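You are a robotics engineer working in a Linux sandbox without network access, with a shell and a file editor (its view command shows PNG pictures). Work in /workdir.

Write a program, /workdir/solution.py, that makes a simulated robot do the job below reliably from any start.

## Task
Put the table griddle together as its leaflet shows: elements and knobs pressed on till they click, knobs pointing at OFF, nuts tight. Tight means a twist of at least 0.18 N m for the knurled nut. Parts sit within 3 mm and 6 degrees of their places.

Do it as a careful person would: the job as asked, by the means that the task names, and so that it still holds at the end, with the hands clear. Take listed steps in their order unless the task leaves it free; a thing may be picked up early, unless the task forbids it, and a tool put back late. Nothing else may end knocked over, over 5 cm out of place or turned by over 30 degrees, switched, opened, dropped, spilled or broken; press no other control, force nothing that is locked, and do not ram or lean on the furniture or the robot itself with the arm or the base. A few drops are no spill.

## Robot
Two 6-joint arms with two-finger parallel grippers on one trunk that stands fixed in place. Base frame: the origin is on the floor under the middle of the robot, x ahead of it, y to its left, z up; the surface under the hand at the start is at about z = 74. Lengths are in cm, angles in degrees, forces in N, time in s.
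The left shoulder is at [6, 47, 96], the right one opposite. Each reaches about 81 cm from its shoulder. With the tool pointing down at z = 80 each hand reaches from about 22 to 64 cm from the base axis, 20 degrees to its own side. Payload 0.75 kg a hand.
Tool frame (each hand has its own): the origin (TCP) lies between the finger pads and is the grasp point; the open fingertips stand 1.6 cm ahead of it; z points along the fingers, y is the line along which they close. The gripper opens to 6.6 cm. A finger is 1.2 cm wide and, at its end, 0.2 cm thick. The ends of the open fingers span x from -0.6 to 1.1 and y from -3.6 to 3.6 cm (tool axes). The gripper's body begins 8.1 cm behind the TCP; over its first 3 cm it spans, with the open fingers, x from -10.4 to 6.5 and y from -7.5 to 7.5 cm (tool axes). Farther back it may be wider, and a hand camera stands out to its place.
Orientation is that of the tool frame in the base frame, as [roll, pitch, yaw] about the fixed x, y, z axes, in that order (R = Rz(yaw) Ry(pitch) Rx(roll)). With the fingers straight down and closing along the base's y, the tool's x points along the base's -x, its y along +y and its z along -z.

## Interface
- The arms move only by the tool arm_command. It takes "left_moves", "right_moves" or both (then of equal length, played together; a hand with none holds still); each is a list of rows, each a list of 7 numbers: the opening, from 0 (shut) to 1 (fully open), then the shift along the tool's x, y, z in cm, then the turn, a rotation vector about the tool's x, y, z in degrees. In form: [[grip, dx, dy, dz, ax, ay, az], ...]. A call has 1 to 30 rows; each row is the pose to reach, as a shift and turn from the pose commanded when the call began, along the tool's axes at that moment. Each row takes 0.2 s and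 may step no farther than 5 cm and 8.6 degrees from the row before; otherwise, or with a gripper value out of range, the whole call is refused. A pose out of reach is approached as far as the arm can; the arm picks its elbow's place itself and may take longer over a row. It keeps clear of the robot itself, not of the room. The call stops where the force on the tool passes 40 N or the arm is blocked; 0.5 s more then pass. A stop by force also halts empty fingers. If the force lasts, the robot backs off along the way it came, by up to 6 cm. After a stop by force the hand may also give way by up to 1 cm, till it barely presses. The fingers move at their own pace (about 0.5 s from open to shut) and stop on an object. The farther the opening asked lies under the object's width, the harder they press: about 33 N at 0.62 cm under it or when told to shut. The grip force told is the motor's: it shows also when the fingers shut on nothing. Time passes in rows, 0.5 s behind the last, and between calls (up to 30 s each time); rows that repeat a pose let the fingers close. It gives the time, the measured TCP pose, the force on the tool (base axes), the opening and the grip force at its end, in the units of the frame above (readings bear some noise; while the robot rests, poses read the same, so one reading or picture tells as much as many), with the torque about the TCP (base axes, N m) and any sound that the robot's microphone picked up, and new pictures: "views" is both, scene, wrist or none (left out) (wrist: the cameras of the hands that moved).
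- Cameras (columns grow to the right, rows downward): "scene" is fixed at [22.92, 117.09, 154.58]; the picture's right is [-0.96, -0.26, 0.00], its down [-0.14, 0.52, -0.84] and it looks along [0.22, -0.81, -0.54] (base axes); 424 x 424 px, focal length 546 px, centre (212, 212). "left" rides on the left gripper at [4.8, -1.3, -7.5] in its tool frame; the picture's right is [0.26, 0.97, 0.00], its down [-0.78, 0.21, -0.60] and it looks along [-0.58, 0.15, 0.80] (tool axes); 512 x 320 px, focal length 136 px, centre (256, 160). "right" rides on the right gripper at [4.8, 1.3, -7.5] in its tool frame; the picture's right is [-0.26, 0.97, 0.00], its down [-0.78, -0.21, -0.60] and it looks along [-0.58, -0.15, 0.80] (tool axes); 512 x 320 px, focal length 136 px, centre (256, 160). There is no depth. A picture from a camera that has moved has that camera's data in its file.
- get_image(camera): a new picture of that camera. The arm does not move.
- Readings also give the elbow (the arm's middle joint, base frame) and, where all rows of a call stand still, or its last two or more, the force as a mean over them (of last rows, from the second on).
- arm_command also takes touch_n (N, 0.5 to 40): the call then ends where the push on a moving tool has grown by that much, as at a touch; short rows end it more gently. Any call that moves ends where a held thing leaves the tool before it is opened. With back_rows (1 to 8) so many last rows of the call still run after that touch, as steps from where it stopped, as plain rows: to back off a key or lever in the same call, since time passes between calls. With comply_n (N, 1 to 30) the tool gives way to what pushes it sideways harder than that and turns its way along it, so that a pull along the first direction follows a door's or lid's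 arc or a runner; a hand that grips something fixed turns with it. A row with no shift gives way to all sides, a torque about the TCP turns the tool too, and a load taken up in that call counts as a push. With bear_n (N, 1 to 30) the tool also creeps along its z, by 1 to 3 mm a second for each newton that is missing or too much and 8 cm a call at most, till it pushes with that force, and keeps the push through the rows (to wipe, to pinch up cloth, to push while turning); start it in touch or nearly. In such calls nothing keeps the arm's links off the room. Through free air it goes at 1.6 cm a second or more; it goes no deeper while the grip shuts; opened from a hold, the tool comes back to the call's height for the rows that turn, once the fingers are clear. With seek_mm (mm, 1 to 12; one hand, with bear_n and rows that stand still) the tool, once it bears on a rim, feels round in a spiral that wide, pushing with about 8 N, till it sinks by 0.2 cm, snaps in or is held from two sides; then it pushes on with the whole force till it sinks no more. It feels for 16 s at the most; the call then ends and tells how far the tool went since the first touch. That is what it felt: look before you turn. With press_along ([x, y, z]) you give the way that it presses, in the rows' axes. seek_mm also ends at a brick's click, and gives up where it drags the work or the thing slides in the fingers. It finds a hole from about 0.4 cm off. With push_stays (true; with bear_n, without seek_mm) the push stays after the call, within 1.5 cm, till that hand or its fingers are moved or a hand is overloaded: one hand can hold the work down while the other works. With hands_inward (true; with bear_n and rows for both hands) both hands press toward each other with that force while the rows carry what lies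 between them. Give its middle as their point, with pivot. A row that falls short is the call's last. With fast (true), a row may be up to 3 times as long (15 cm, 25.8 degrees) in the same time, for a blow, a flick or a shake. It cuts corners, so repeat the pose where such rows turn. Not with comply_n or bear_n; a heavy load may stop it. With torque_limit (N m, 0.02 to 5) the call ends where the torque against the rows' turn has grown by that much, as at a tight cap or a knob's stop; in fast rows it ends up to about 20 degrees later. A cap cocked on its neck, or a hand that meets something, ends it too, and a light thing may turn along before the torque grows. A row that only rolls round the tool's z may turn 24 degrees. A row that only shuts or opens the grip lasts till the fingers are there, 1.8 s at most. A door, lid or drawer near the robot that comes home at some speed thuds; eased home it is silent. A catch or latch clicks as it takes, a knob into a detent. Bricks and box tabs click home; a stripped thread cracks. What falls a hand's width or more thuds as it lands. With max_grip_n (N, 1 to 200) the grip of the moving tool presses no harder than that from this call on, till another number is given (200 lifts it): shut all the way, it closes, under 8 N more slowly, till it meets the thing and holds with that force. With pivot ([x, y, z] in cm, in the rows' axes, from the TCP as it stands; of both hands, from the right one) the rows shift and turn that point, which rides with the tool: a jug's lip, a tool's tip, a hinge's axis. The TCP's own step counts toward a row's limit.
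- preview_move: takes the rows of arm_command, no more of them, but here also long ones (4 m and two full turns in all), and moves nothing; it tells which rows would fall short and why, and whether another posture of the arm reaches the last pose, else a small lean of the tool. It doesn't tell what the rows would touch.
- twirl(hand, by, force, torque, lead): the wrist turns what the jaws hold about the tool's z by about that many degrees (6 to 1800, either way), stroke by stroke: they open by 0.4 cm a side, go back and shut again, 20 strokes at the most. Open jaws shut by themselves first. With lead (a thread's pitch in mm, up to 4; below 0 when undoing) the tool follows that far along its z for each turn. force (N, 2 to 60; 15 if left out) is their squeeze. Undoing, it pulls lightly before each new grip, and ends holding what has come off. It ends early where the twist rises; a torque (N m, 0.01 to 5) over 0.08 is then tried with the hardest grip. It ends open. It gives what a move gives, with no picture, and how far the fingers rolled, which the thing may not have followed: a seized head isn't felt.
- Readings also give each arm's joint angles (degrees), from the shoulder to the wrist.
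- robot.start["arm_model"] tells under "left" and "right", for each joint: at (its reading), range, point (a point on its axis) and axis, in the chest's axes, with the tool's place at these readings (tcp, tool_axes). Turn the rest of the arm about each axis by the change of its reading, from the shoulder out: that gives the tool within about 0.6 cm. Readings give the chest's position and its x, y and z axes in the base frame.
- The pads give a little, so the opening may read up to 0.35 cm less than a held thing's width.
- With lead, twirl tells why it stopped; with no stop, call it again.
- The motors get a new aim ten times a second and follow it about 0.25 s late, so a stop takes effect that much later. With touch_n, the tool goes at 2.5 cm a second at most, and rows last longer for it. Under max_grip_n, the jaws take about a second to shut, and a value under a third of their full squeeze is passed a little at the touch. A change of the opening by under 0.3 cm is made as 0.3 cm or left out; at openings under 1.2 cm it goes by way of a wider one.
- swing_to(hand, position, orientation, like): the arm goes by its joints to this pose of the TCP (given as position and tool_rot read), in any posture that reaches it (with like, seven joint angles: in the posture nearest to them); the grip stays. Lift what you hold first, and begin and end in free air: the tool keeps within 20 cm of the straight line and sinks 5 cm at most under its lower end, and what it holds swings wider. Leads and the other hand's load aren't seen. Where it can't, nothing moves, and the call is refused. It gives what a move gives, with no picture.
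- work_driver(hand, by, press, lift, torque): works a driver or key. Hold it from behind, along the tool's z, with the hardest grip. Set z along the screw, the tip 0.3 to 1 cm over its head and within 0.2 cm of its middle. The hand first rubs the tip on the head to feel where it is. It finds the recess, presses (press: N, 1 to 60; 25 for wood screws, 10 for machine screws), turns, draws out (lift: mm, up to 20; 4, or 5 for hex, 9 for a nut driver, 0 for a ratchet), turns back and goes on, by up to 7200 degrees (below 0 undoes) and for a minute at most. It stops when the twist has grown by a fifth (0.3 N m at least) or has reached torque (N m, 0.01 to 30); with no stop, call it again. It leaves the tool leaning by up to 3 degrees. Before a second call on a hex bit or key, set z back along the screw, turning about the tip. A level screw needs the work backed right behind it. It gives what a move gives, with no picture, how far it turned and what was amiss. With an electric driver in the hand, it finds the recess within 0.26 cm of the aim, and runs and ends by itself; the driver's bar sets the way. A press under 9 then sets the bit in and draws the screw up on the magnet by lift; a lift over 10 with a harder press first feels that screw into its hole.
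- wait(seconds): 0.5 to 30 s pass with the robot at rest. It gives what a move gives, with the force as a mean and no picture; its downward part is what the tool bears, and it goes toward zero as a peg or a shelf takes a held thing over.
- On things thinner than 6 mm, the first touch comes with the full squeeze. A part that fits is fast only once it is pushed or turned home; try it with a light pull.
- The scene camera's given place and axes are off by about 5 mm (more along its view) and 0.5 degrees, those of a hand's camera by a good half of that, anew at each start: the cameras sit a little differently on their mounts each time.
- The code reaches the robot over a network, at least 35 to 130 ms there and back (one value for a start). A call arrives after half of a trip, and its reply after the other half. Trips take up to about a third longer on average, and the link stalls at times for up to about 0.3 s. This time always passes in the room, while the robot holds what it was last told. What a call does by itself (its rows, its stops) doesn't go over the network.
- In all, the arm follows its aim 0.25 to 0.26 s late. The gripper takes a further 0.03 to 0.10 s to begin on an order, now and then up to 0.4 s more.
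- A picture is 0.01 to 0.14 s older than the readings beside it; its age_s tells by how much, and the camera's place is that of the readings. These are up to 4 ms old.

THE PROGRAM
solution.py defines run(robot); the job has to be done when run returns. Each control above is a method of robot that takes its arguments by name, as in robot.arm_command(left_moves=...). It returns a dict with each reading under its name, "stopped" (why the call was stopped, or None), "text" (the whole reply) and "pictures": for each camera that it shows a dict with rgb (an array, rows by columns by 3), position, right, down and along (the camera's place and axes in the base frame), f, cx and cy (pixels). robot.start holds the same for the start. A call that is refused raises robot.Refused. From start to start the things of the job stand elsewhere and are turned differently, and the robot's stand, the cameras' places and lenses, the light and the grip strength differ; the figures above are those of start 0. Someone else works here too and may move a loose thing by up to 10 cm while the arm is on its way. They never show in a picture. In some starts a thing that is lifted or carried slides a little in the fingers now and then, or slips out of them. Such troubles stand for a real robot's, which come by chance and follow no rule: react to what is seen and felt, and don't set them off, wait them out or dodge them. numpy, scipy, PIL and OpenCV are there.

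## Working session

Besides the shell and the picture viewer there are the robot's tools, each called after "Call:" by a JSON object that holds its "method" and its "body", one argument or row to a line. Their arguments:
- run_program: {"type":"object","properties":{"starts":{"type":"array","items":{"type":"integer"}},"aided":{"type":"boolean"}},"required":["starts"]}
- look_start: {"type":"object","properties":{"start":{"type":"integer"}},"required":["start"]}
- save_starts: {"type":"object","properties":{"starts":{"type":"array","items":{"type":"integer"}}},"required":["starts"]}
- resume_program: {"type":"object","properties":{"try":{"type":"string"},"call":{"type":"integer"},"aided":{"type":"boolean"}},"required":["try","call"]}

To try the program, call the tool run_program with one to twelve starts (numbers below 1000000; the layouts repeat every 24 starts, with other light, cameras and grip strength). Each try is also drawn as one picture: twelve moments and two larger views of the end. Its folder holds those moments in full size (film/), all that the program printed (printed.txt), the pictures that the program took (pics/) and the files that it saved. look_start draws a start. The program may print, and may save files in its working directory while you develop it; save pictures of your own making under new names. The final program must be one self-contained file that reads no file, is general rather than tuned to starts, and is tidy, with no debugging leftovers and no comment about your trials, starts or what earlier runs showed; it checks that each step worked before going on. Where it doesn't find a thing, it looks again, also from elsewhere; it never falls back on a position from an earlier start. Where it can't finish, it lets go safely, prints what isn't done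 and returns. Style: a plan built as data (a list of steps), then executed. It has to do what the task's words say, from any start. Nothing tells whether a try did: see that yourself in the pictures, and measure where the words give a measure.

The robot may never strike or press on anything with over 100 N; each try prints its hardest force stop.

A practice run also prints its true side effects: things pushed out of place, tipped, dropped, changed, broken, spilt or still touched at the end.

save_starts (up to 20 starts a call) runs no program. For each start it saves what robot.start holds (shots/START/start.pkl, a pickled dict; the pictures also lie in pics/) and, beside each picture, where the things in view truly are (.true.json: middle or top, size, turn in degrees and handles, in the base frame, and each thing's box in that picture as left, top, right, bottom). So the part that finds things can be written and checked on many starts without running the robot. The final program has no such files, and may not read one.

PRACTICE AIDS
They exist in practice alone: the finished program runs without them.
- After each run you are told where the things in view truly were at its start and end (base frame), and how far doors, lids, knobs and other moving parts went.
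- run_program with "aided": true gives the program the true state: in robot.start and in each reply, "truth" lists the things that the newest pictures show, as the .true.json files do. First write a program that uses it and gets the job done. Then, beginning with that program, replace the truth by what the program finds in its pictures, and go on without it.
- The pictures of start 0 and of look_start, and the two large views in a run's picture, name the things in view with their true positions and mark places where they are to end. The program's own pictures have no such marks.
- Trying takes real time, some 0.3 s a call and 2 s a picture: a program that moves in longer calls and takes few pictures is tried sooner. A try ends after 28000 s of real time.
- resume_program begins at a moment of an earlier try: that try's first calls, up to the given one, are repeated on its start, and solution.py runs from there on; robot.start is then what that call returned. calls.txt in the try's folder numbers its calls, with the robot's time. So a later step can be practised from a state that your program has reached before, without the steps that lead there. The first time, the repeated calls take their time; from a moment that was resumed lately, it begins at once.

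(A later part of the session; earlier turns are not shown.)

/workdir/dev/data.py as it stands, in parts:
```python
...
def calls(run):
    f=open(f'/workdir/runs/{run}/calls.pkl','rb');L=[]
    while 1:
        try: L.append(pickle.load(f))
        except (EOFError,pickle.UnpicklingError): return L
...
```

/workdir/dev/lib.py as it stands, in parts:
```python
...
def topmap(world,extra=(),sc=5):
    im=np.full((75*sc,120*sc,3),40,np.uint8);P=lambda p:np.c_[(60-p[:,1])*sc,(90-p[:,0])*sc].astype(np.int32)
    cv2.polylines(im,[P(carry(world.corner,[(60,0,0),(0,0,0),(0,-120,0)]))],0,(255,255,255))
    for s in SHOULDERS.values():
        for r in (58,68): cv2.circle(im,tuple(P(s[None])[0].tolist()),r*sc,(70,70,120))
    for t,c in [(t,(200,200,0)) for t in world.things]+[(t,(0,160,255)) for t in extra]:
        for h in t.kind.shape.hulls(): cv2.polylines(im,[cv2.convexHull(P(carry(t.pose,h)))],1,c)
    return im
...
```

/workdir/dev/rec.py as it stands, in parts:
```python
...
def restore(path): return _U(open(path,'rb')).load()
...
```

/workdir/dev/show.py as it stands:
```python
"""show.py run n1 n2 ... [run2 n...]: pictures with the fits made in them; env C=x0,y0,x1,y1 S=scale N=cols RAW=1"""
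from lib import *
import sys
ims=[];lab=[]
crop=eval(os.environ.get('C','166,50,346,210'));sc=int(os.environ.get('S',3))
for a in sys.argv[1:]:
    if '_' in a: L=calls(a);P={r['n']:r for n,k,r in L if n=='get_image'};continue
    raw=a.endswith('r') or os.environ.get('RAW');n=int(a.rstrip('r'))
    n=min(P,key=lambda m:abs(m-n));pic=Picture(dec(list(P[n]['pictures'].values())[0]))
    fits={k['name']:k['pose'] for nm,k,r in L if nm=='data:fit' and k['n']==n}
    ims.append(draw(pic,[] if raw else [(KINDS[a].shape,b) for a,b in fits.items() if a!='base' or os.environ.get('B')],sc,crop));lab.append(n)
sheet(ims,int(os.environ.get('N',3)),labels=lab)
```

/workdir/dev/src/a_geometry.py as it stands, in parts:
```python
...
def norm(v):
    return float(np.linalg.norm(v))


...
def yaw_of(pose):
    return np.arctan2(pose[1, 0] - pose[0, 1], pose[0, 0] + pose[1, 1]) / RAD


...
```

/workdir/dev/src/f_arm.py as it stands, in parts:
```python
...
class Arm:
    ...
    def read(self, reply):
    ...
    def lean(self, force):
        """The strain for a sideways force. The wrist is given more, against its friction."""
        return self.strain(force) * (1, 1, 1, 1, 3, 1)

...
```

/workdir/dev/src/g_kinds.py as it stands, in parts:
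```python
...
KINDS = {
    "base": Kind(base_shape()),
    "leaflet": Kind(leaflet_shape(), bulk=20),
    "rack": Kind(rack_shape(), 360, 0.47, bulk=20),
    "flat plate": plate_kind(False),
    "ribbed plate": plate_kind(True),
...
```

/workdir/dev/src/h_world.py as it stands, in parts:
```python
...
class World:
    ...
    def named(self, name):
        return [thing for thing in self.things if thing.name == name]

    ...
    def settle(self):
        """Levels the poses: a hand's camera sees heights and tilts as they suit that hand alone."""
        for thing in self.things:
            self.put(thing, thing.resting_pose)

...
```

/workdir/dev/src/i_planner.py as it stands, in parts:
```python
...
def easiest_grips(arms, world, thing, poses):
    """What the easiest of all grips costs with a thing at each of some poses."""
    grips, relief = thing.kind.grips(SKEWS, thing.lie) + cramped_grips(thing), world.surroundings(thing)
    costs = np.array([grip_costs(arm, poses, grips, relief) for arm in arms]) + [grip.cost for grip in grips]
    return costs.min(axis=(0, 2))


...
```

View /workdir/v/a.png

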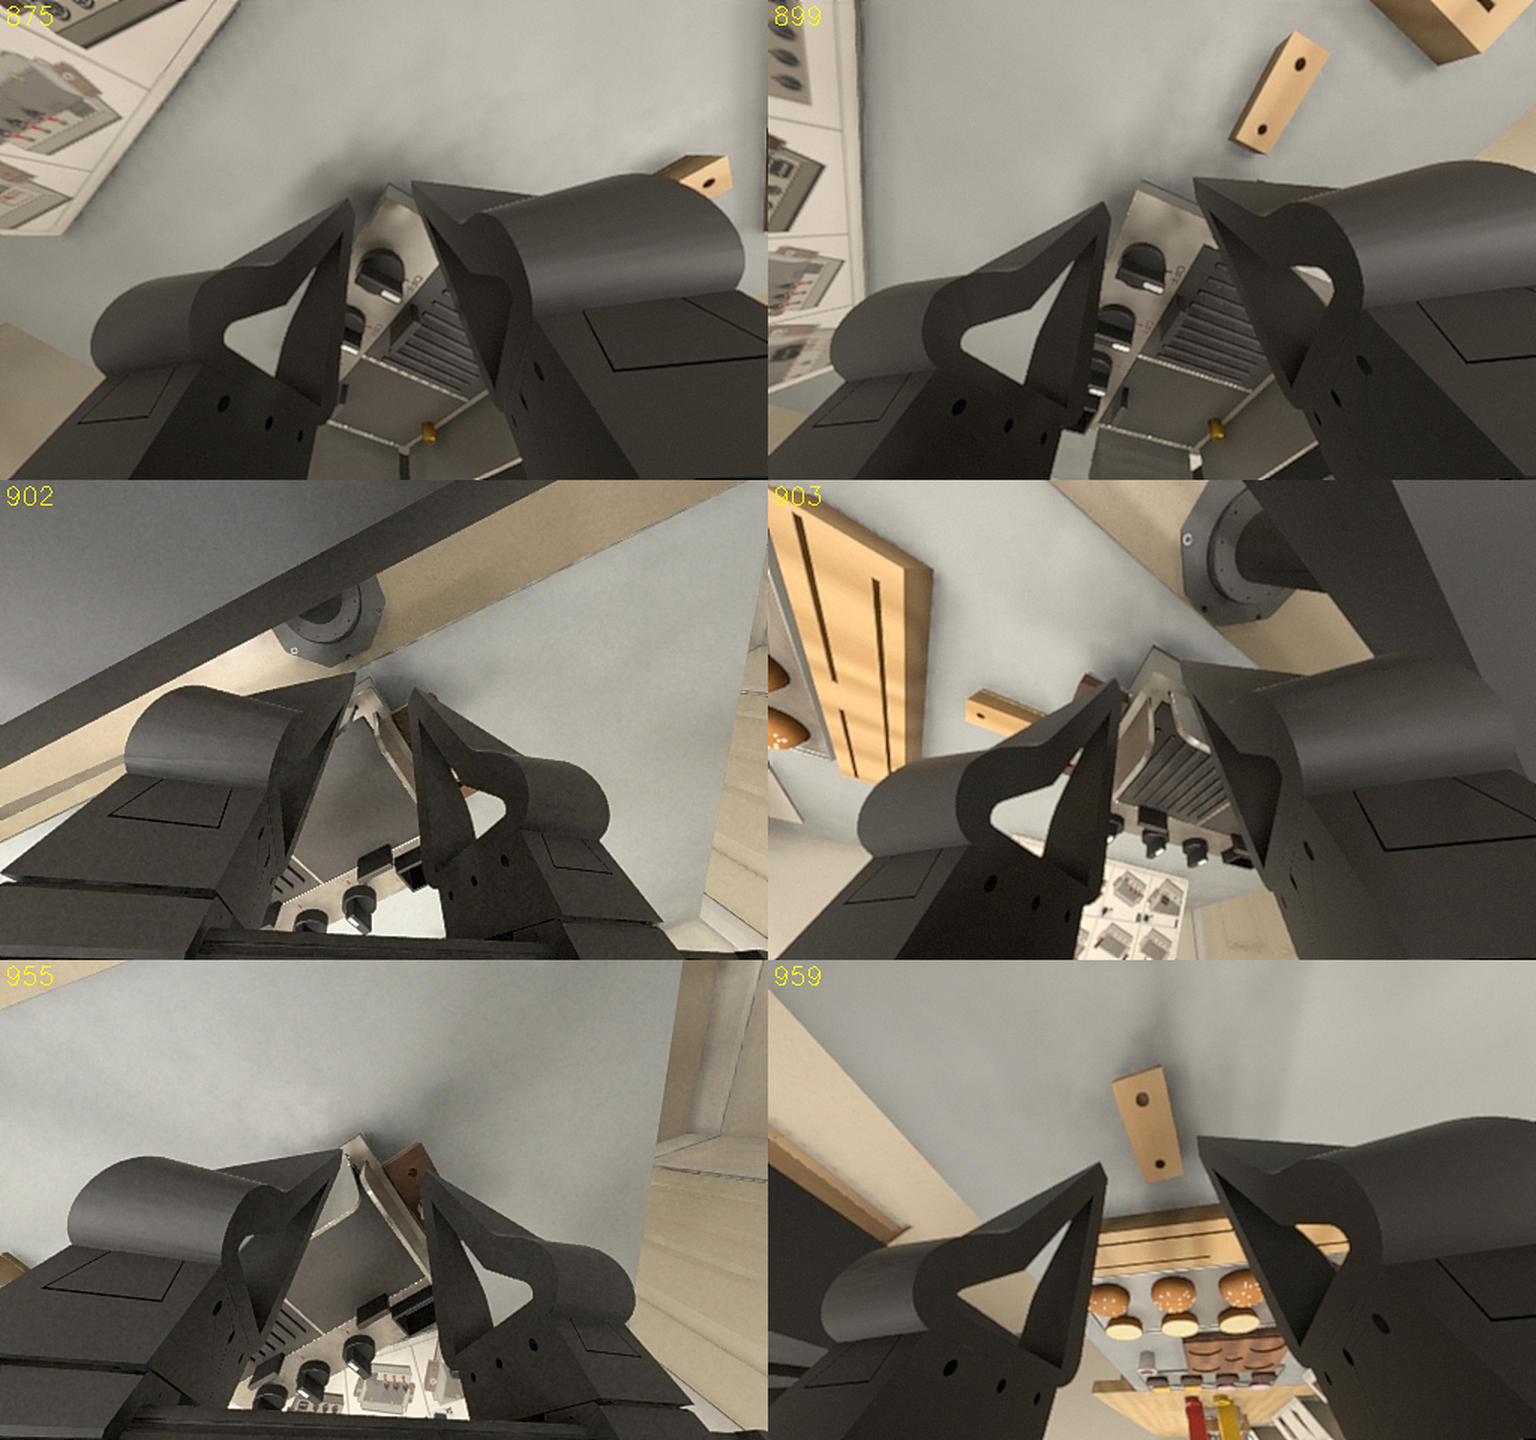

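```bash
cd /workdir/dev; RAW=1 C=180,90,310,240 S=5 N=2 python show.py 050_start145 902 955; cat /workdir/runs/050_start145/printed.txt | tail -5; sed -n 1,70p src/c_hand.py; grep -n "def route" -A32 src/j_survey.py; grep -n "def park" -A14 src/j_survey.py;  grep -n "def lift_needed" -A12 src/j_survey.py
```

```text
Trying again: the arm stopped (stopped in row 7 (right hand): the held thing left the tool; the commanded pose is now the measured one)
# --------------------------------------------------------------------------------------
# The gripper's own shape, in the tool frame.
# --------------------------------------------------------------------------------------

TIP, OPEN, EMPTY = 1.55, 6.6, 0.08
BITE = np.array([0.25, 0.0, 1.0])
TIPS = np.array([(-0.4, 0, TIP), (0.9, 0, TIP)])
DOWN = turn(y=180)
BODY_POINTS = np.array([(x, y, z + min(x + 4, 0) / 5) for x in np.linspace(-10.9, 6.5, 11)
                        for y in np.linspace(-7.5, 7.5, 10) for z in (-8.1, -12.0)
                        if (abs(x) < 4 or abs(y) < 3) and (z > -9 or not -10 < x < 6)])


def on_finger(side, width, points):
    """Tool frame points from (x, distance behind the finger's inner face, z)."""
    x, depth, z = np.array(points, float).T
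    return np.c_[x, side * (width / 2 + 0.162 - 0.1 * z + depth), z]


@lru_cache(100)
def finger_points(width):
    """Points on the outside of both fingers."""
    points = []
    for back in (0, 0.5, 1.0, 1.6, 2.3, 3.1, 4.0, 5.2, 6.7):
        depth = np.interp(back, (0, 1, 2, 3, 4.5, 7), (0.2, 0.55, 0.9, 1.2, 1.75, 2.9))
        low, high = min(-0.07 - 0.36 * back, -0.6), 3.0 if back > 6 else 0.9 + 0.2 * back
        points += [(x, 0, TIP - back) for x in (low, high)]
        points += [(x, depth, TIP - back) for x in np.linspace(low, high, 3 if back < 2 else 5)]
    return np.vstack([on_finger(side, width, points) for side in (-1, 1)])


def finger_shape(width, sides=(-1, 1)):
    """The finger edges that the hand's camera sees; of the given sides, the inner face too."""
    shape = Shape(step=0.2)
    for side in (-1, 1):
        edges = [((0.95, 0.289, 1.3), (1.81, 1.71, -2.95), DARK, 1)]
        if side in sides:
            edges += [((-2.59, 0, -5.45), (-0.07, 0, TIP), DARK, 1),
                      ((-0.07, 0, TIP), (0.8, 0, TIP), DARK, 2),
                      ((0.286, 0, -0.224), (-1.873, 0, -6.25), EITHER, 1),
                      ((0.286, 0, -0.224), (1.24, 0, -4.95), EITHER, 1)]
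        for a, b, tone, weight in edges:
            shape.line(*on_finger(side, width, (a, b)[::-side]), tone, weight)
    return shape


FINGER_HULLS = (
    [(-0.07, 0, TIP), (0.9, 0, TIP), (0.9, 0.22, TIP), (-2.8, 0, -6), (2.4, 0, -6),
     (2.43, 2.73, -6), (-2.0, 2.73, -6)],
    [(x, depth, z) for depth in (0, 2.9) for x, z in
     ((1.95, -3.7), (2.8, -4.7), (3.0, -5.2), (2.9, -6.0), (2.7, -9), (-2, -9), (-2.6, -5.5))])


def finger_mask(picture, mount, width):
    """The pixels that the fingers cover."""
    mask = np.zeros(picture.covered.shape, np.uint8)
    for side, hull in itertools.product((-1, 1), FINGER_HULLS):
        pixels = picture.project(carry(inverse(mount), on_finger(side, width, hull)))
        cv2.fillConvexPoly(mask, cv2.convexHull(pixels.astype(np.int32)), 1)
    return cv2.dilate(mask, np.ones((5, 5), np.uint8)) > 0


def finger_fit(picture, mount, width, sigma):
    """Fits the tool's pose in its camera's frame to the fingers in the picture."""
    sides = (-1, 1) if width > 5 else (-np.sign(mount[1, 3]),)
    doubt = moved_spread(mount, spread(0.2, 0.2, 0.45, 0.2, 0.2, 0.2)) * sigma ** 2
    return locate(picture, finger_shape(width, sides), inverse(mount), doubt)
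35:    def route(self, arm, pose, opening):
36-        """Poses that lead to a pose: up, across over everything in the way, and down."""
37-        start = arm.pose
38-        line = np.array([tool_pose(arm.hand, joints + arm.known.offsets)
39-                         for joints in arm.line(arm.joints, arm.joints_at(pose), 6)])
40-        lifts = self.lift_needed(arm, line, max(opening, arm.width), 1.8)
41-        if not lifts.any():
42-            return [pose]
43-        level = (line[:, 2, 3] + lifts)[lifts > 0].max()
44-        return [raised(end, max(level - end[2, 3], 0)) for end in (start, pose)] + [pose]
45-
46-    def carrying_route(self, arm, pose):
47-        """Poses that keep a load low, and as far as can be off the table's edge and other things."""
48-        line = tool_pose(arm.hand, np.array([arm.joints] + arm.line(arm.joints, arm.joints_at(pose), 7))
49-                         + arm.known.offsets)
50-        aside = unit(np.cross((pose - arm.pose)[:3, 3], UP))
51-        bow = np.minimum(1.5 * np.sin(np.linspace(0, np.pi, len(line))), 1)[:, None] * aside
52-        outline, routes = carry(arm.held, arm.load.kind.shape.samples[::3, :3]), []
53-        leaflet = Relief(self.world.named("leaflet"))
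54-        for width in (0, -3, 3, -6, 6, -10, 10, -15, 15):
55-            poses = line.copy()
56-            poses[:, :3, 3] += width * bow
57-            steps = np.linalg.norm(np.diff(carry(poses, outline)[..., :2], axis=0), axis=-1).max(axis=1)
58-            way = np.r_[0, np.cumsum(steps)]
59-            least = poses[:, 2, 3] - 20 + self.lift_needed(arm, raised(poses, -20), arm.width, 1.8)
60-            least[[0, -1]] = np.maximum(least, poses[:, 2, 3])[[0, -1]]
61-            poses[:, 2, 3] = (least - 1.2 * np.maximum(np.abs(way - way[:, None]) - 1, 0)).max(axis=1)
62-            middles = carry(poses, outline).mean(axis=1)
63-            risk = 1 + (middles[:, 2] - TABLE) / 3 * (1 + 2 * sum(
64-                ~self.world.in_work_area(middles, margin) for margin in (0, 2, 4, 6, 8, 10, 12)))
65-            risk += 100 * sum(leaflet.depth(poses, np.vstack([outline, BODY_POINTS]), gap) > 0.5 for gap in (3, 6))
66-            routes.append((risk[1:] @ steps + 1e3 * np.maximum(1 - arm.margin(poses), 0).sum()
67-                           + 1e4 * np.maximum(1 - trunk_gap(arm.hand, arm.joints_at(poses)), 0).sum(), poses))
70:    def park(self, arm):
71-        pose = shift(30, 48 * arm.side, 98) @ DOWN
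72-        if norm((arm.pose - pose)[:3, 3]) > 4:
73-            arm.move(*self.route(arm, pose, arm.opening))
74-
75-    def travel(self, arm, pose, opening=None):
76-        """Takes a hand to a pose in free air, once the other hand is out of its way."""
77-        self.park(self.other(arm))
78-        opening = arm.opening if opening is None else opening
79-        if arm.load: bench_drop(self, arm, pose)  #D
80-        if arm.load:
81-            arm.glide(self.carrying_route(arm, pose), 10)
82-        else:
83-            arm.move(*self.route(arm, pose, opening), opening=opening)
84-        arm.fix_aim()
24:    def lift_needed(self, arm, poses, opening, gap):
25-        """How far poses must be raised for the hand and its load to clear everything by a gap.
26-
27-        A gap of 1 cm or more leaves the fingers free to shut, too.
28-        """
29-        points = [BODY_POINTS, finger_points(opening), finger_points(opening if gap < 1 else 0)]
30-        if arm.load:
31-            points.append(carry(arm.held, arm.load.kind.shape.samples[::3, :3]))
32-        depth = self.world.relief(arm.load).depth(poses, np.vstack(points), 1.0 if gap < 1 else 2.0)
33-        return np.maximum(depth + gap, 0)
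34-
35-    def route(self, arm, pose, opening):
36-        """Poses that lead to a pose: up, across over everything in the way, and down."""
```

View /workdir/v/a.png

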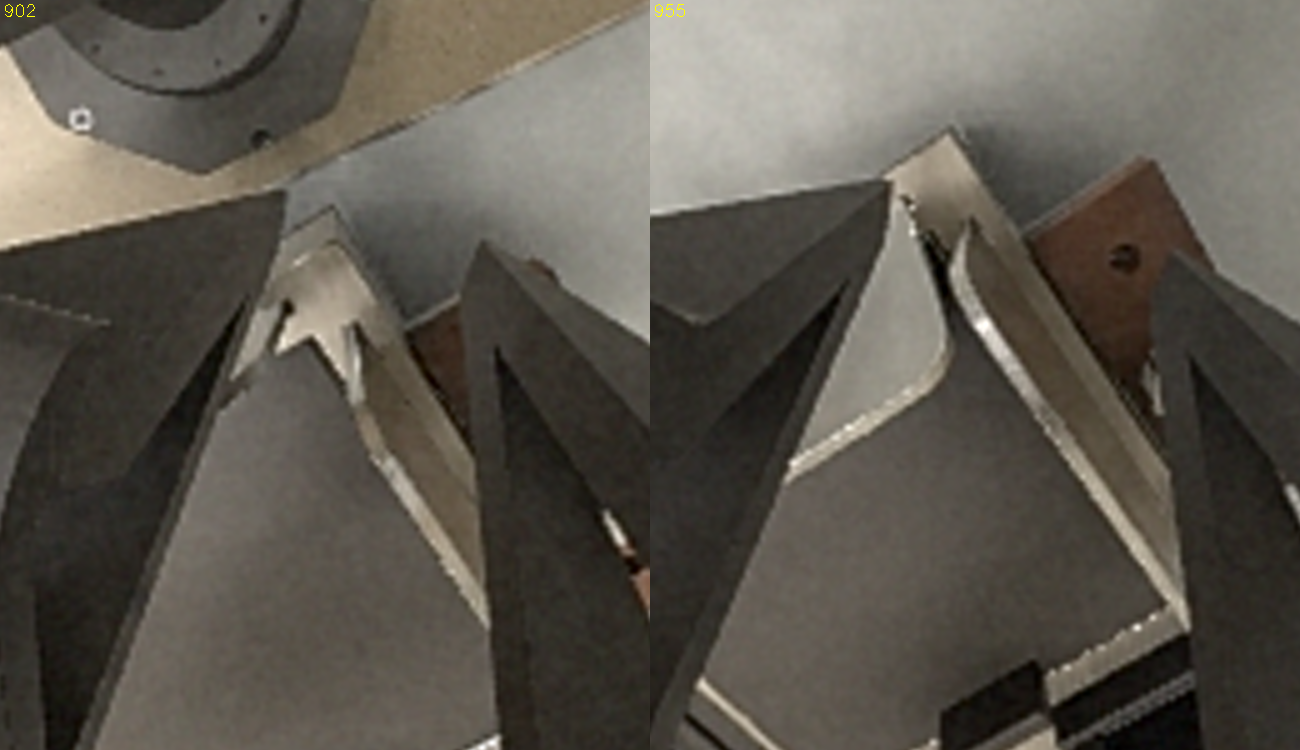

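```bash
cd /workdir/dev; cat > t14.py <<'E'
import glob,re,numpy as np
for d in sorted(glob.glob('/workdir/runs/04[3-9]_start*')+glob.glob('/workdir/runs/05*_start*')):
    try: t=open(d+'/log.txt').read()
    except: continue
    if '== step 23' not in t: continue
    t=t.split('== step 23')[1]
    out=[];z=[];lean=[];f=0
    for l in t.splitlines():
        if ' hold ' in l: lean.append(l.split()[-1])
        if ' slide ' in l:
            g=[np.array(x.split(),float) for x in re.findall(r'\[([^\]]*)\]',l)[1:]]
            z.append([a[2] for a in g]);f=max(f,max(np.linalg.norm(a[6:9]) for a in g))
        if 'measure base' in l: last=re.findall(r'\[([^\]]*)\]',l)[-1].split()[:2]
        if 'base moved' in l and z:
            out.append('z%s n%d f%d lean%s off%s'%((-np.min(z,axis=0)).round(1),len(z),f,','.join(x[:-2] for x in lean[-len(z[0]):]),','.join(last)));z=[];lean=[];f=0
    print(d[-12:],int(d.split('start')[1])%24,' | '.join(out))
E
python t14.py; grep -n "DECK\|GROOVE" src/c_parts.py | head -20; sed -n 1,80p src/g_kinds.py
```

```text
043_start101 5 z[1.  0.8] n25 f33 lean6,12 off0.03,0.04
043_start102 6 z[1.3] n19 f27 lean18 off0.01,0.03 | z[1.1 0.8] n29 f36 lean12,0 off0.03,0.04
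043_start105 9 z[0.7] n13 f27 lean6 off0.04,0.03 | z[0.3 0.3] n3 f30 lean6,0 off0.03,0.03 | z[1.1 0.9] n35 f36 lean0,0 off0.03,0.05
043_start106 10 z[1.1 0.9] n35 f36 lean18,0 off0.03,0.03
043_start108 12 z[1.  0.9] n23 f31 lean6,0 off0.03,0.04
043_start110 14 z[0.9 1.2] n24 f31 lean0,0 off0.03,0.05
043_start111 15 z[1.1 1. ] n28 f29 lean0,0 off0.03,0.04
046_start113 17 z[1. 1.] n46 f32 lean12,12 off0.03,0.04
046_start115 19 z[1.1 1. ] n38 f31 lean0,6 off0.03,0.04
046_start116 20 z[1.1 0.9] n23 f28 lean6,0 off0.03,0.05
046_start117 21 z[1.2 1. ] n27 f29 lean0,0 off0.04,0.05
046_start118 22 z[0.5] n9 f25 lean6 off0.04,0.04 | z[1.3 0.8] n33 f36 lean18,0 off0.03,0.04
046_start119 23 z[1.  0.9] n30 f33 lean6,0 off0.03,0.04
046_start120 0 z[1.1 0.9] n38 f35 lean0,0 off0.03,0.04
046_start121 1 z[0.3] n20 f27 lean12 off0.03,0.03 | z[1.3 0.8] n23 f37 lean24,6 off0.03,0.03 | z[1.1 1. ] n28 f29 lean0,0 off0.03,0.05
046_start122 2 z[1. 1.] n30 f34 lean12,0 off0.03,0.04
046_start123 3 z[0.4] n21 f26 lean6 off0.03,0.03 | z[1.6 0.8] n30 f35 lean18,6 off0.07,0.11 | z[1.3 0.9] n21 f31 lean6,0 off0.04,0.05
046_start124 4 z[1.  0.7] n23 f36 lean12,12 off0.04,0.08 | z[1.1 0.9] n35 f33 lean0,0 off0.03,0.05
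048_start125 5 z[1.  0.8] n30 f36 lean6,12 off0.03,0.04
048_start126 6 z[1.2] n21 f28 lean12 off0.04,0.03 | z[1.2 0.8] n28 f31 lean12,0 off0.03,0.03
048_start127 7 z[1.  0.9] n35 f32 lean0,0 off0.03,0.04
048_start128 8 z[1.  0.9] n25 f26 lean6,0 off0.03,0.06
048_start129 9 z[0.6] n12 f26 lean6 off0.04,0.03 | z[0.3 0.2] n3 f30 lean6,0 off0.03,0.03 | z[1.1 1. ] n28 f29 lean0,0 off0.04,0.07
048_start130 10 z[1.  0.9] n32 f33 lean6,0 off0.03,0.04
048_start131 11 z[1.2 1. ] n50 f35 lean0,6 off0.03,0.04
048_start132 12 z[0.6] n8 f25 lean6 off0.04,0.04 | z[1. 1.] n23 f31 lean12,0 off0.03,0.04
048_start133 13 z[0.5] n10 f24 lean6 off0.04,0.03 | z[1.4 0.9] n35 f32 lean18,0 off0.03,0.04
048_start134 14 z[1.1 1. ] n26 f27 lean0,0 off0.04,0.04
048_start136 16 z[1.  0.9] n24 f29 lean0,0 off0.03,0.04
050_start137 17 z[0.3 0.4] n4 f31 lean12,0 off0.02,0.03 | z[0.9 1. ] n24 f30 lean0,0 off0.03,0.04
050_start138 18 z[0.6 0.7] n8 f31 lean0,0 off0.03,0.05 | z[1.2 0.9] n36 f35 lean0,0 off0.03,0.04
050_start139 19 z[1.1 1. ] n37 f30 lean0,6 off0.03,0.04
050_start140 20 z[1.1 0.9] n25 f35 lean6,0 off0.04,0.06
050_start142 22 z[0.4] n8 f25 lean6 off0.04,0.03 | z[1.2 1. ] n30 f33 lean12,0 off0.03,0.06
050_start143 23 z[1.  0.9] n27 f29 lean6,0 off0.03,0.06
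050_start144 0 z[1.1 0.9] n33 f39 lean0,0 off0.03,0.04
050_start145 1 z[0.3] n17 f26 lean12 off0.03,0.03 | z[1.5 0.8] n43 f34 lean18,0 off0.03,0.04
050_start146 2 z[1.2 1. ] n29 f32 lean6,0 off0.03,0.04
050_start147 3 z[0.6] n20 f26 lean6 off0.03,0.04 | z[1.1 0.9] n17 f31 lean18,6 off0.06,0.06 | z[1.1 1. ] n15 f28 lean6,0 off0.03,0.05
050_start148 4 z[1.1 0.9] n42 f33 lean0,6 off0.03,0.04
6:DECK, LEDGE, WELL, BRACKET, GROOVE, SOCKET, FLOOR = 5.8, 5.2, 4.4, 4.4, 4.4, 3.4, 2.25
15:    shape.rect(-14.1, 14.1, -9.85, 9.85, DECK)
17:    shape.rect(-12.6, 12.6, -4.255, 8.35, DECK)
19:    shape.rect(-12.58, 12.58, 8.93, 9.28, DECK, DARK)
20:    shape.rect(7.31, 12.67, -8.845, -5.245, DECK)
23:                  (-14.1, 7.31, -9.85, -4.255, 1.6, DECK), (6, 14.1, -9.85, -8.845, 1.6, DECK),
24:                  (6, 14.1, -5.245, -4.255, 1.6, DECK), (12.67, 14.1, -9.85, -4.255, 1.6, DECK),
25:                  (-14.1, 14.1, 8.35, 9.85, 1.6, DECK), (-14.1, 14.1, 6.745, 9.85, 1.6, LEDGE),
32:        shape.solid(side * 12.6, side * 14.1, -5.0, 9.85, 1.6, DECK)
34:        shape.rect(*sorted((side * 13.17, side * 13.54)), -4.02, 8.12, DECK, DARK)
49:        shape.rect(x - 0.13, x + 0.13, -5.7, -5.2, DECK, DARK)
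50:        shape.cylinder(x, y, 0.3, DECK, 6.78, weight=0.5)
# --------------------------------------------------------------------------------------
# The kinds of things: how each is recognised, gripped and fitted.
# --------------------------------------------------------------------------------------

ANY = (-9, 9)
SLACK, TIGHT = 1.3, 0.6  # how much wider than a thing the fingers open: as a rule, and where room is short


@dataclass
class Grip:
    """The tool's pose in a thing's frame. A skewed grip turns the thing square as it closes."""
    pose: np.ndarray
    width: float
    cost: float = 0.0
    slack: float = SLACK
    unskewed: "Grip" = None

    def skewed(self, axis, angle, slack):
        """This grip, turned about an axis through its bite."""
        point = carry(self.pose, BITE)
        pose = shift(*point) @ turn(*angle * axis) @ shift(*-point) @ self.pose
        return Grip(pose, self.width, self.cost + abs(angle) / 6, self.slack + slack, self) if angle else self

    def square(self):
        return self.unskewed or self

    @property
    def opening(self):
        return min(self.width + self.slack, OPEN)


@dataclass(eq=False)
class Kind:
    shape: Shape
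    period: float = 360.0       # the turn after which it looks the same; 0 if it is round
    sure: float = 0.55          # a fit of this quality leaves no doubt
    tints: tuple = (ANY,) * 3   # the ranges of its tint
    bites: tuple = ()           # x, y, height of the fingertips, yaw, width, cost
    lean: float = 48.0          # how far the tool may lean in a grip
    entry: float = 0.0          # how far above its seat it first meets the base
    play: float = 0.08          # how far off it may be and still go in
    hover: float = 0.5          # from how far above that it is lined up; lower down, its outline merges with the seat's
    probe: float = 0.95         # how far beyond the first touch it is aimed, to feel whether it goes in
    rim: float = 0.0            # how far above its seat the fingertips have to stay
    fixing: str = "lay"         # lay, slot, click or screw
    leeway: float = 0.33        # how far off its seat a picture may show it
    bulk: float = 1.0           # how hard it is to find a spot to set it down
    snug: tuple = ()            # a force that squares it against a wall of its seat
    rub: tuple = ()             # a force that slides it along its seat, in case one end lies on the rim
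    pats: tuple = ()            # like the bites, for pressing it home with the fingertips
    toppled: tuple = ()         # the postures in which it may lie after a fall, with their bites, if any

    @property
    def bed(self):
        """How far it has to sink at its seat's mouth to show that it is going in."""
        return 0.33 if self.fixing == "screw" else min(0.7 * self.entry, 0.65 * self.probe)

    def yaws(self):
        return np.arange(0, 360, self.period or 20)

    def drop(self, grip_pose):
        """How far above its seat the fingers have to let go of it."""
        return max(self.rim - carry(grip_pose, TIPS)[:, 2].min(), 0)

    def postures(self):
        return [np.eye(4)] + [posture for posture, _ in self.toppled]

    def grips(self, skews=(0,), posture=0):
        """The grips for one of its postures."""
        grips, is_round, lying = [], not self.period and not posture, self.postures()[posture]
        bite = BITE * (0.2 if self.fixing == "screw" else 1, 1, 1)
        for (x, y, height, yaw, width, cost), side, lean in itertools.product(
                self.toppled[posture - 1][1] if posture else self.bites, self.yaws() if is_round else (0, 180),
                np.arange(-self.lean, self.lean + 1, 6)):
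            pose = flat_pose(x, y, 0, yaw + side) @ turn(y=lean) @ DOWN @ shift(*-bite)
            pose = inverse(lying) @ raised(pose, height - carry(pose, TIPS)[:, 2].min())
            grip = Grip(pose, width, cost + (lean / 24) ** 2)
            for skew in (0,) if is_round else skews:
                slack = width / np.cos(skew * RAD) - width + 2.2 * abs(np.tan(skew * RAD))
                grips.append(grip.skewed(lying[2, :3], skew, slack))
```

```bash
cd /workdir/dev; grep -v "measure\|landed\|gripped" /workdir/runs/050_start141/log.txt | cut -c1-190 | tail -45; cat rec.py | head -80; cat pt.sh
```

```text
0 [155 270s] pick knob left [27.6  11.43 74.  ] lean 12.0 skew None opening 2.2 [-57.93  38.62  91.6   -1.67  59.41  -8.52]
3 [158 277s] approach [-0.05  0.08 -0.06  0.18  0.24  0.04] lag [-0.18  0.17  0.17 -0.12 -0.12 -0.16] F [ 0.5 -1.2  1.4]
3 [160 279s] approach [-0.01  0.03  0.01  0.07  0.22  0.25] lag [-0.24  0.2   0.24  0.36 -0.19 -0.07] F [-0.2 -0.3  1.3]
0 [163 283s] set down knob [63.8 35.2 74. ] -160.02
2 [166 291s] roll call flat plate [(0.82, 1.0, 20)]
2 [166 291s] roll call knob [(0.0, 0.0, 18)]
2 [166 291s] roll call knurled nut [(0.69, 0.11, 17)]
2 [166 291s] roll call knurled nut [(0.68, 1.0, 16)]
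3 [167 294s] approach [-0.02  0.   -0.1  -0.06  0.13 -0.03] lag [ 0.1   0.38  0.5   0.31 -0.1  -0.17] F [ 1.3 -0.2  0.8]
3 [168 294s] land 0.1 0.03 [1.5 0.  2.3]
3 [169 295s] land 0.2 0.15 [ 0.  -0.1  1.3]
3 [170 296s] land 0.3 0.44 [-4.   0.3  0.8]
3 [171 297s] land 0.4 0.46 [-1.5  0.6  0.5]
3 [172 298s] land 0.5 0.55 [-2.6  1.   2.5]
3 [173 299s] land 0.6 0.55 [-5.   1.1  4.2]
3 [174 300s] land 0.7 0.57 [-8.1  0.7  5. ]
1 [179 305s] clear [('lock pin', 6.4)]
0 [179 305s] pick lock pin right [38.61 -0.71 74.  ] lean 6.0 skew None opening 2.86 [ 54.46  53.09  60.06   2.29  59.9  -46.27]
3 [183 318s] approach [-0.22 -0.02 -0.34 -0.32  0.64  0.07] lag [-0.16  0.07  0.72 -0.46 -0.39  0.31] F [ 1.5 -0.2  2. ]
3 [185 321s] approach [ 0.05 -0.07 -0.11 -0.06  0.08 -0.14] lag [-0.03  0.39  0.49 -0.25  0.02  0.21] F [-1.4 -1.6  2.2]
0 [188 324s] set down lock pin [ 56.6 -22.4  74. ] -110.27
2 [190 330s] roll call heating element [(0.88, 0.91, 16)]
2 [190 330s] roll call pin block [(0.65, 0.15, 23)]
2 [190 330s] roll call ceramic rest [(0.85, 0.28, 18)]
3 [191 333s] approach [-0.09  0.01 -0.07 -0.12  0.16  0.12] lag [ 0.07  0.3   0.48  0.2  -0.09 -0.08] F [-0.7 -0.8  1.5]
3 [192 334s] land 0.1 0.16 [-1.3 -0.4  1. ]
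3 [193 335s] land 0.2 0.17 [-0.9 -0.8  2.5]
3 [194 335s] land 0.3 0.24 [1.5 1.6 1.1]
3 [195 336s] land 0.4 0.27 [-0.7 -0.8  2.9]
3 [196 337s] land 0.5 0.29 [-1.3  0.1  5.7]
1 [201 342s] clear [('lock pin', 5.9)]
0 [201 342s] pick lock pin left [39.16  7.66 74.  ] lean 0.0 skew None opening 2.86 [-50.07  46.11  73.7    0.74  57.99 -29.41]
3 [205 354s] approach [-0.11  0.07  0.06 -0.03 -0.06  0.06] lag [-0.12  0.67 -0.28 -0.23  0.2   0.04] F [ 1.7 -1.3  0.6]
3 [207 356s] approach [-0.08  0.08 -0.06 -0.01  0.18 -0.31] lag [-0.2   0.5  -0.1  -0.04  0.11 -0.48] F [ 0.7 -1.6  2.1]
0 [210 360s] set down lock pin [37.4 17.2 74. ] -23.13
2 [212 363s] roll call ribbed plate [(0.78, 0.76, 17)]
2 [212 363s] roll call knob [(0.75, 1.0, 15)]
3 [213 366s] approach [ 0.01 -0.11  0.17 -0.25 -0.25 -0.22] lag [ 0.22  0.51 -0.18  0.25  0.31 -0.29] F [-0.1 -0.4  2.3]
3 [214 366s] land 0.1 0.09 [ 0.8 -0.7  2.1]
3 [215 367s] land 0.2 0.19 [0.1 0.8 2.2]
3 [216 368s] land 0.3 0.27 [0.6 0.2 3.5]
3 [217 369s] land 0.4 0.28 [0.6 0.4 5.7]
3 [218 370s] land 0.5 0.29 [-1.4  2.5  7.8]
1 [223 375s] clear [('grease cup', inf)]
0 [223 375s] STOPPED the grease cup can't be moved out of the base's way
import pickle as _pk, time as _time, traceback as _tb, os as _os
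np.set_printoptions(precision=2,suppress=True,linewidth=250)
_R=[]
class Rec:
    """records calls; pictures go to the stream as PNG"""
    def __init__(s,robot,n=0):
        s._r=robot;s.start=robot.start;s.Refused=robot.Refused;s._f=open('calls.pkl','wb');s._n=n;s._log('start',{},robot.start);s.clock=0;s._t=open('log.txt','w');_R[:]=[s]
    def _log(s,n,k,r):
        r=dict(r,n=s._n);r['pictures']={c:dict(p,rgb=cv2.imencode('.png',np.asarray(p['rgb']))[1]) for c,p in (r.get('pictures') or {}).items()}
        _pk.dump((n,k,r),s._f);s._f.flush()
    def __reduce__(s): return (int,())
    def __getattr__(s,n):
        if n.startswith('__'): raise AttributeError(n)
        def f(**k):
            if n=='arm_command' and 'open' in _bench:
                h,row,g=_bench.pop('open')
                for r in k[h+'_moves'][row:]: r[0]=g
            try: r=getattr(s._r,n)(**k)
            except Exception as e: s._n+=1;note(0,'REFUSED',n,e);raise
            s._n+=1;s.clock=r.get('clock',s.clock);s._log(n,k,r)
            extra=[l for l in r.get('text','').split('\n') if l.strip() and not l.startswith(('clock','left_','right_','chest','left joints','right joints','stops so far','stopped in'))] if n!='get_image' else []
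            if r.get('stopped') or extra: note(1,'SAID',n,r.get('stopped') or '',extra)
            return r
        return f
_quiet=[]
def note(level,*a):
    if _quiet and level: level+=2
    a=[round(float(x),2) if isinstance(x,(float,np.floating)) else x for x in a]
    if _R: s=_R[0];print(level,f'[{s._n} {s.clock:.0f}s]',*a,file=s._t,flush=True)
    elif level<=globals().get('LOGLEVEL',1): print(*a)
def keep(what,**k):
    if _R: _pk.dump(('data:'+what,k,{'n':_R[0]._n}),_R[0]._f)
class _P(_pk.Pickler):
    def persistent_id(s,o):
        if isinstance(o,type) and globals().get(o.__name__) is o: return o.__name__
class _U(_pk.Unpickler):
    def persistent_load(s,n): return globals()[n]
def checkpoint(worker,step):
    note(0,'== step',step,'cpu',_time.process_time())
    _P(open(f'state_{step}.pkl','wb')).dump((worker,step,_R[0]._n))
def restore(path): return _U(open(path,'rb')).load()
def resume(robot,path):
    w,step,n=restore(path);robot._n=n;w.robot=robot
    for a in w.arms: a.robot=robot;a.read(robot.start) if a.hand+'_position' in robot.start else 0
    return w,step

def logfit(self,picture,thing,doubt,fit):
    note(2, "measure", thing.name, "q", fit.quality, "share", fit.share, "surprise", fit.surprise, to_twist(inverse(thing.pose) @ picture.pose @ fit.pose), "sd", np.sqrt(np.diag(fit.covariance)))
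    keep("fit", n=picture.n, name=thing.name, pose=fit.pose, q=fit.quality, expected=inverse(picture.pose) @ thing.pose, doubt=doubt, cam=picture.pose, hand=picture.hand, mount=[a.known.mount for a in self.arms], width=[a.width for a in self.arms], others=[(t.name, t.pose) for t in self.world.things if t is not thing])
_bench={'rng':None,'done':set()}
def bench_drop(self,arm,pose):
    if 'DROP' not in globals() or 'guard' in arm.load.name or id(arm.load) in _bench['done']: return
    if _bench['rng'] is None: _bench['rng']=np.random.default_rng(int(abs(self.world.corner[1,3])*1000))
    rng=_bench['rng'];route=self.carrying_route(arm,pose);got=[]
    arm.play=got.append;arm.glide(route,10);del arm.play
    k=int(rng.integers(2,11)) if rng.random()<0.85 else int(rng.integers(2,26))
    if rng.random()>DROP or k+3>len(got[0]): return
    _bench['done'].add(id(arm.load));_bench['open']=(arm.hand,k-1,min((arm.width+0.5)/OPEN,1))
    with suppress(Trouble): arm.play(got[0][:k+3])
    arm.lose_aim();note(0,'BENCH DROP',arm.load.name,k,(arm.pose@arm.held)[:3,3],(inverse(self.world.base.pose)@arm.pose@arm.held)[:2,3])
    raise Trouble('dropped')
def bench_step(action):
    if 'DROP' not in globals(): return action
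    def f(fitter,*a):
        try: action(fitter,*a)
        except Impasse as e:
            note(0,'BENCH FAIL',e)
            with suppress(Trouble): fitter.empty_hands()
    return f
(timeout 1500 python plantest.py ${A:-24 1 2 3 4 5 6 7 16 42 43 44 45} > o1 2>&1 & timeout 1500 python plantest.py ${B:-11 8 9 10 12 13 14 15 17 46 47 48 49} > o2 2>&1; wait; cat o1 o2 | sed -E 's/ [a-z]+:[lr](0|6|12|18|24)(->\([^)]*\))?( |$)/ /g; s/ [a-z]+:[lr](0|6|12|18|24)(->\([^)]*\))?( |$)/ /g;s/ [a-z]+:[lr](0|6|12|18|24)(->\([^)]*\))?( |$)/ /g;s/ [a-z]+:[lr](0|6|12|18|24)(->\([^)]*\))?( |$)/ /g' | uniq -c | cut -c6-330)
```

```bash
cd /workdir/dev; grep "^[01] " /workdir/runs/050_start141/log.txt | grep -v "landed\|gripped" | cut -c1-170 | tail -32; cat > t15.py <<'E'
from lib import *
F,_,n0=restore('/workdir/runs/050_start141/state_1.pkl');W=F.world
fits=[k for nm,k,r in calls('050_start141') if nm=='data:fit' and 'others' in k]
k=fits[-1];others=k['others']+[(k['name'],k['cam']@k['pose'])]
left=list(W.things)
for name,pose in others:
    t=min([t for t in left if t.name==name],key=lambda t:norm((t.pose-pose)[:3,3]));left.remove(t)
    if norm((t.pose-pose)[:3,3])>2 and name!='grease cup': t.home=t.pose
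    t.pose=pose
W.settle()
cup=W.named('grease cup')[0];print(cup.pose[:3,3],yaw_of(cup.pose),cup.home,cup.lie,cup.posture)
print(easiest_grips(F.arms,W,cup,[cup.pose]))
cv2.imwrite('/workdir/v/a.png',topmap(W,[cup],8))
print(KINDS['grease cup'].bites)
cup.home=cup.pose
print(easiest_grips(F.arms,W,cup,[cup.pose]))
E
python t15.py; grep -n "home" src/*.py | grep -v "l_fitter"; grep -n "def surroundings" -A12 src/h_world.py;  grep -n "def settle" -A12 src/h_world.py
```

```text
1 [74 101s] calibrate 14 [7, 7] 1.32 [ 0.35 -0.2   0.52 -0.84  1.83 -0.19] [-1.08  0.15 -0.51  2.63  3.25 -2.38] [53.47  0.84] -86.66
1 [74 101s] calibrate 14 [7, 7] 1.28 [ 0.34 -0.21  0.54 -0.86  1.85 -0.2 ] [-1.08  0.13 -0.49  2.65  3.28 -2.38] [53.44  0.84] -86.66
1 [74 101s] corner [26.8 44.4] 0.0 leaflet [ 42.4 -46.4] -3.0
1 [74 101s] ribbing [np.float32(12.602947), np.float32(0.15912771)]
1 [74 101s] calibrate 33 [18, 15] 1.01 [ 0.33 -0.19  0.42 -0.74  1.98 -0.33] [-1.05  0.19 -0.57  2.59  3.28 -2.37] [53.45  0.86] -86.61
0 [74 101s] == step 1 cpu 30.3
1 [74 101s] work pose [39.  -4.5] -85.0 27.57 23.37 21.02 39.66
1 [74 101s] clear [('grease cup', 7.7)]
0 [74 101s] pick grease cup right [ 34.02 -16.45  74.  ] lean 12.0 skew None opening 6.5 [ 51.44  26.47 114.41 -14.99  26.45  43.42]
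0 [77 138s] TROUBLE the grease cup is not seen where it should be
1 [87 158s] examine [(0.85, 39.4, -19.0, 75.8, 0), (0.75, 39.5, -19.1, 75.6, 4), (0.72, 39.1, -19.2, 75.5, 90), (0.66, 39.0, -19.4, 75.2, 87), (0.64, 39.4, -19.8, 76.4, 9
0 [87 158s] FOUND grease cup [ 39.44 -19.05  74.07] 0.06 
1 [87 158s] clear [('pin block', 8.9)]
0 [87 158s] pick pin block right [34.68 -6.62 74.  ] lean 18.0 skew None opening 4.06 [ 51.03  36.92  97.06  18.07  30.87 -53.43]
0 [96 183s] set down pin block [ 65.  -30.8  74. ] -29.47
1 [111 203s] clear [('knob', 7.9)]
0 [111 203s] pick knob left [33.32  2.91 74.  ] lean 0.0 skew None opening 2.2 [-58.81  47.52  72.77   0.74  57.51  73.2 ]
0 [120 221s] set down knob [57.8 38.8 74. ] 29.06
1 [135 242s] clear [('knob', 5.7)]
0 [135 242s] pick knob left [35.73 12.83 74.  ] lean 0.0 skew None opening 2.2 [-48.99  36.89  94.11   0.74  46.8  -94.3 ]
0 [143 256s] set down knob [31.4 16.  74. ] -71.19
1 [155 270s] clear [('knob', 8.6)]
0 [155 270s] pick knob left [27.6  11.43 74.  ] lean 12.0 skew None opening 2.2 [-57.93  38.62  91.6   -1.67  59.41  -8.52]
0 [163 283s] set down knob [63.8 35.2 74. ] -160.02
1 [179 305s] clear [('lock pin', 6.4)]
0 [179 305s] pick lock pin right [38.61 -0.71 74.  ] lean 6.0 skew None opening 2.86 [ 54.46  53.09  60.06   2.29  59.9  -46.27]
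0 [188 324s] set down lock pin [ 56.6 -22.4  74. ] -110.27
1 [201 342s] clear [('lock pin', 5.9)]
0 [201 342s] pick lock pin left [39.16  7.66 74.  ] lean 0.0 skew None opening 2.86 [-50.07  46.11  73.7    0.74  57.99 -29.41]
0 [210 360s] set down lock pin [37.4 17.2 74. ] -23.13
1 [223 375s] clear [('grease cup', inf)]
0 [223 375s] STOPPED the grease cup can't be moved out of the base's way
[ 39.44 -19.05  74.  ] -71.49852555448905 None 0 [[1. 0. 0. 0.]
 [0. 1. 0. 0.]
 [0. 0. 1. 0.]
 [0. 0. 0. 1.]]
[0.02]
[(0, 0, 1.75, 0, 3.4, 0.7), (0, 0, 1.75, 90, 5.2, 0)]
[0.02]
src/g_kinds.py:50:    pats: tuple = ()            # like the bites, for pressing it home with the fingertips
src/h_world.py:14:    home: np.ndarray = None     # where it stood before it was moved out of the way
src/i_planner.py:98:             for grip in thing.kind.grips(posture=thing.lie) for higher in (0, 0.25) if thing.home is not None]
src/i_planner.py:153:        for x, y, _, yaw, width, _ in thing.kind.bites[:1] if thing.home is None else ():
src/k_skills.py:98:        if thing.home is None:
src/k_skills.py:99:            thing.home = thing.resting_pose
144:    def surroundings(self, thing):
145-        """What the fingers have to keep clear of to grip a thing."""
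146-        others = [other for other in self.things if other is not thing]
147-        return Undercut(others) if self.way_out(thing.points).any() else Relief(others)
148-
149-    def is_borne(self, thing):
150-        """Whether the table or the base is there to bear a thing at its height."""
151-        x, y, z = carry(inverse(self.base.pose), thing.points).T
152-        inside = abs(x.mean()) < 13.5 and abs(y.mean()) < 9.3
153-        if z.min() < FLOOR - 1:
154-            return not inside
155-        return inside or z.min() > BRACKET - 1 and self.base.covers(thing.middle, 0)
156-
121:    def settle(self):
122-        """Levels the poses: a hand's camera sees heights and tilts as they suit that hand alone."""
123-        for thing in self.things:
124-            self.put(thing, thing.resting_pose)
125-
126-    def relief(self, *without):
127-        return Relief([thing for thing in self.things if thing not in without])
128-
129-    def in_work_area(self, points, margin):
130-        """Whether points are over the part of the table that belongs to this job."""
131-        x, y, _ = np.moveaxis(carry(inverse(self.corner), points), -1, 0)
132-        right = max([rack.pose[1, 3] - 6 for rack in self.named("rack")], default=-99)
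133-        return (x > margin) & (x < 60) & (y < -margin) & (points[..., 1] > right + margin)
```

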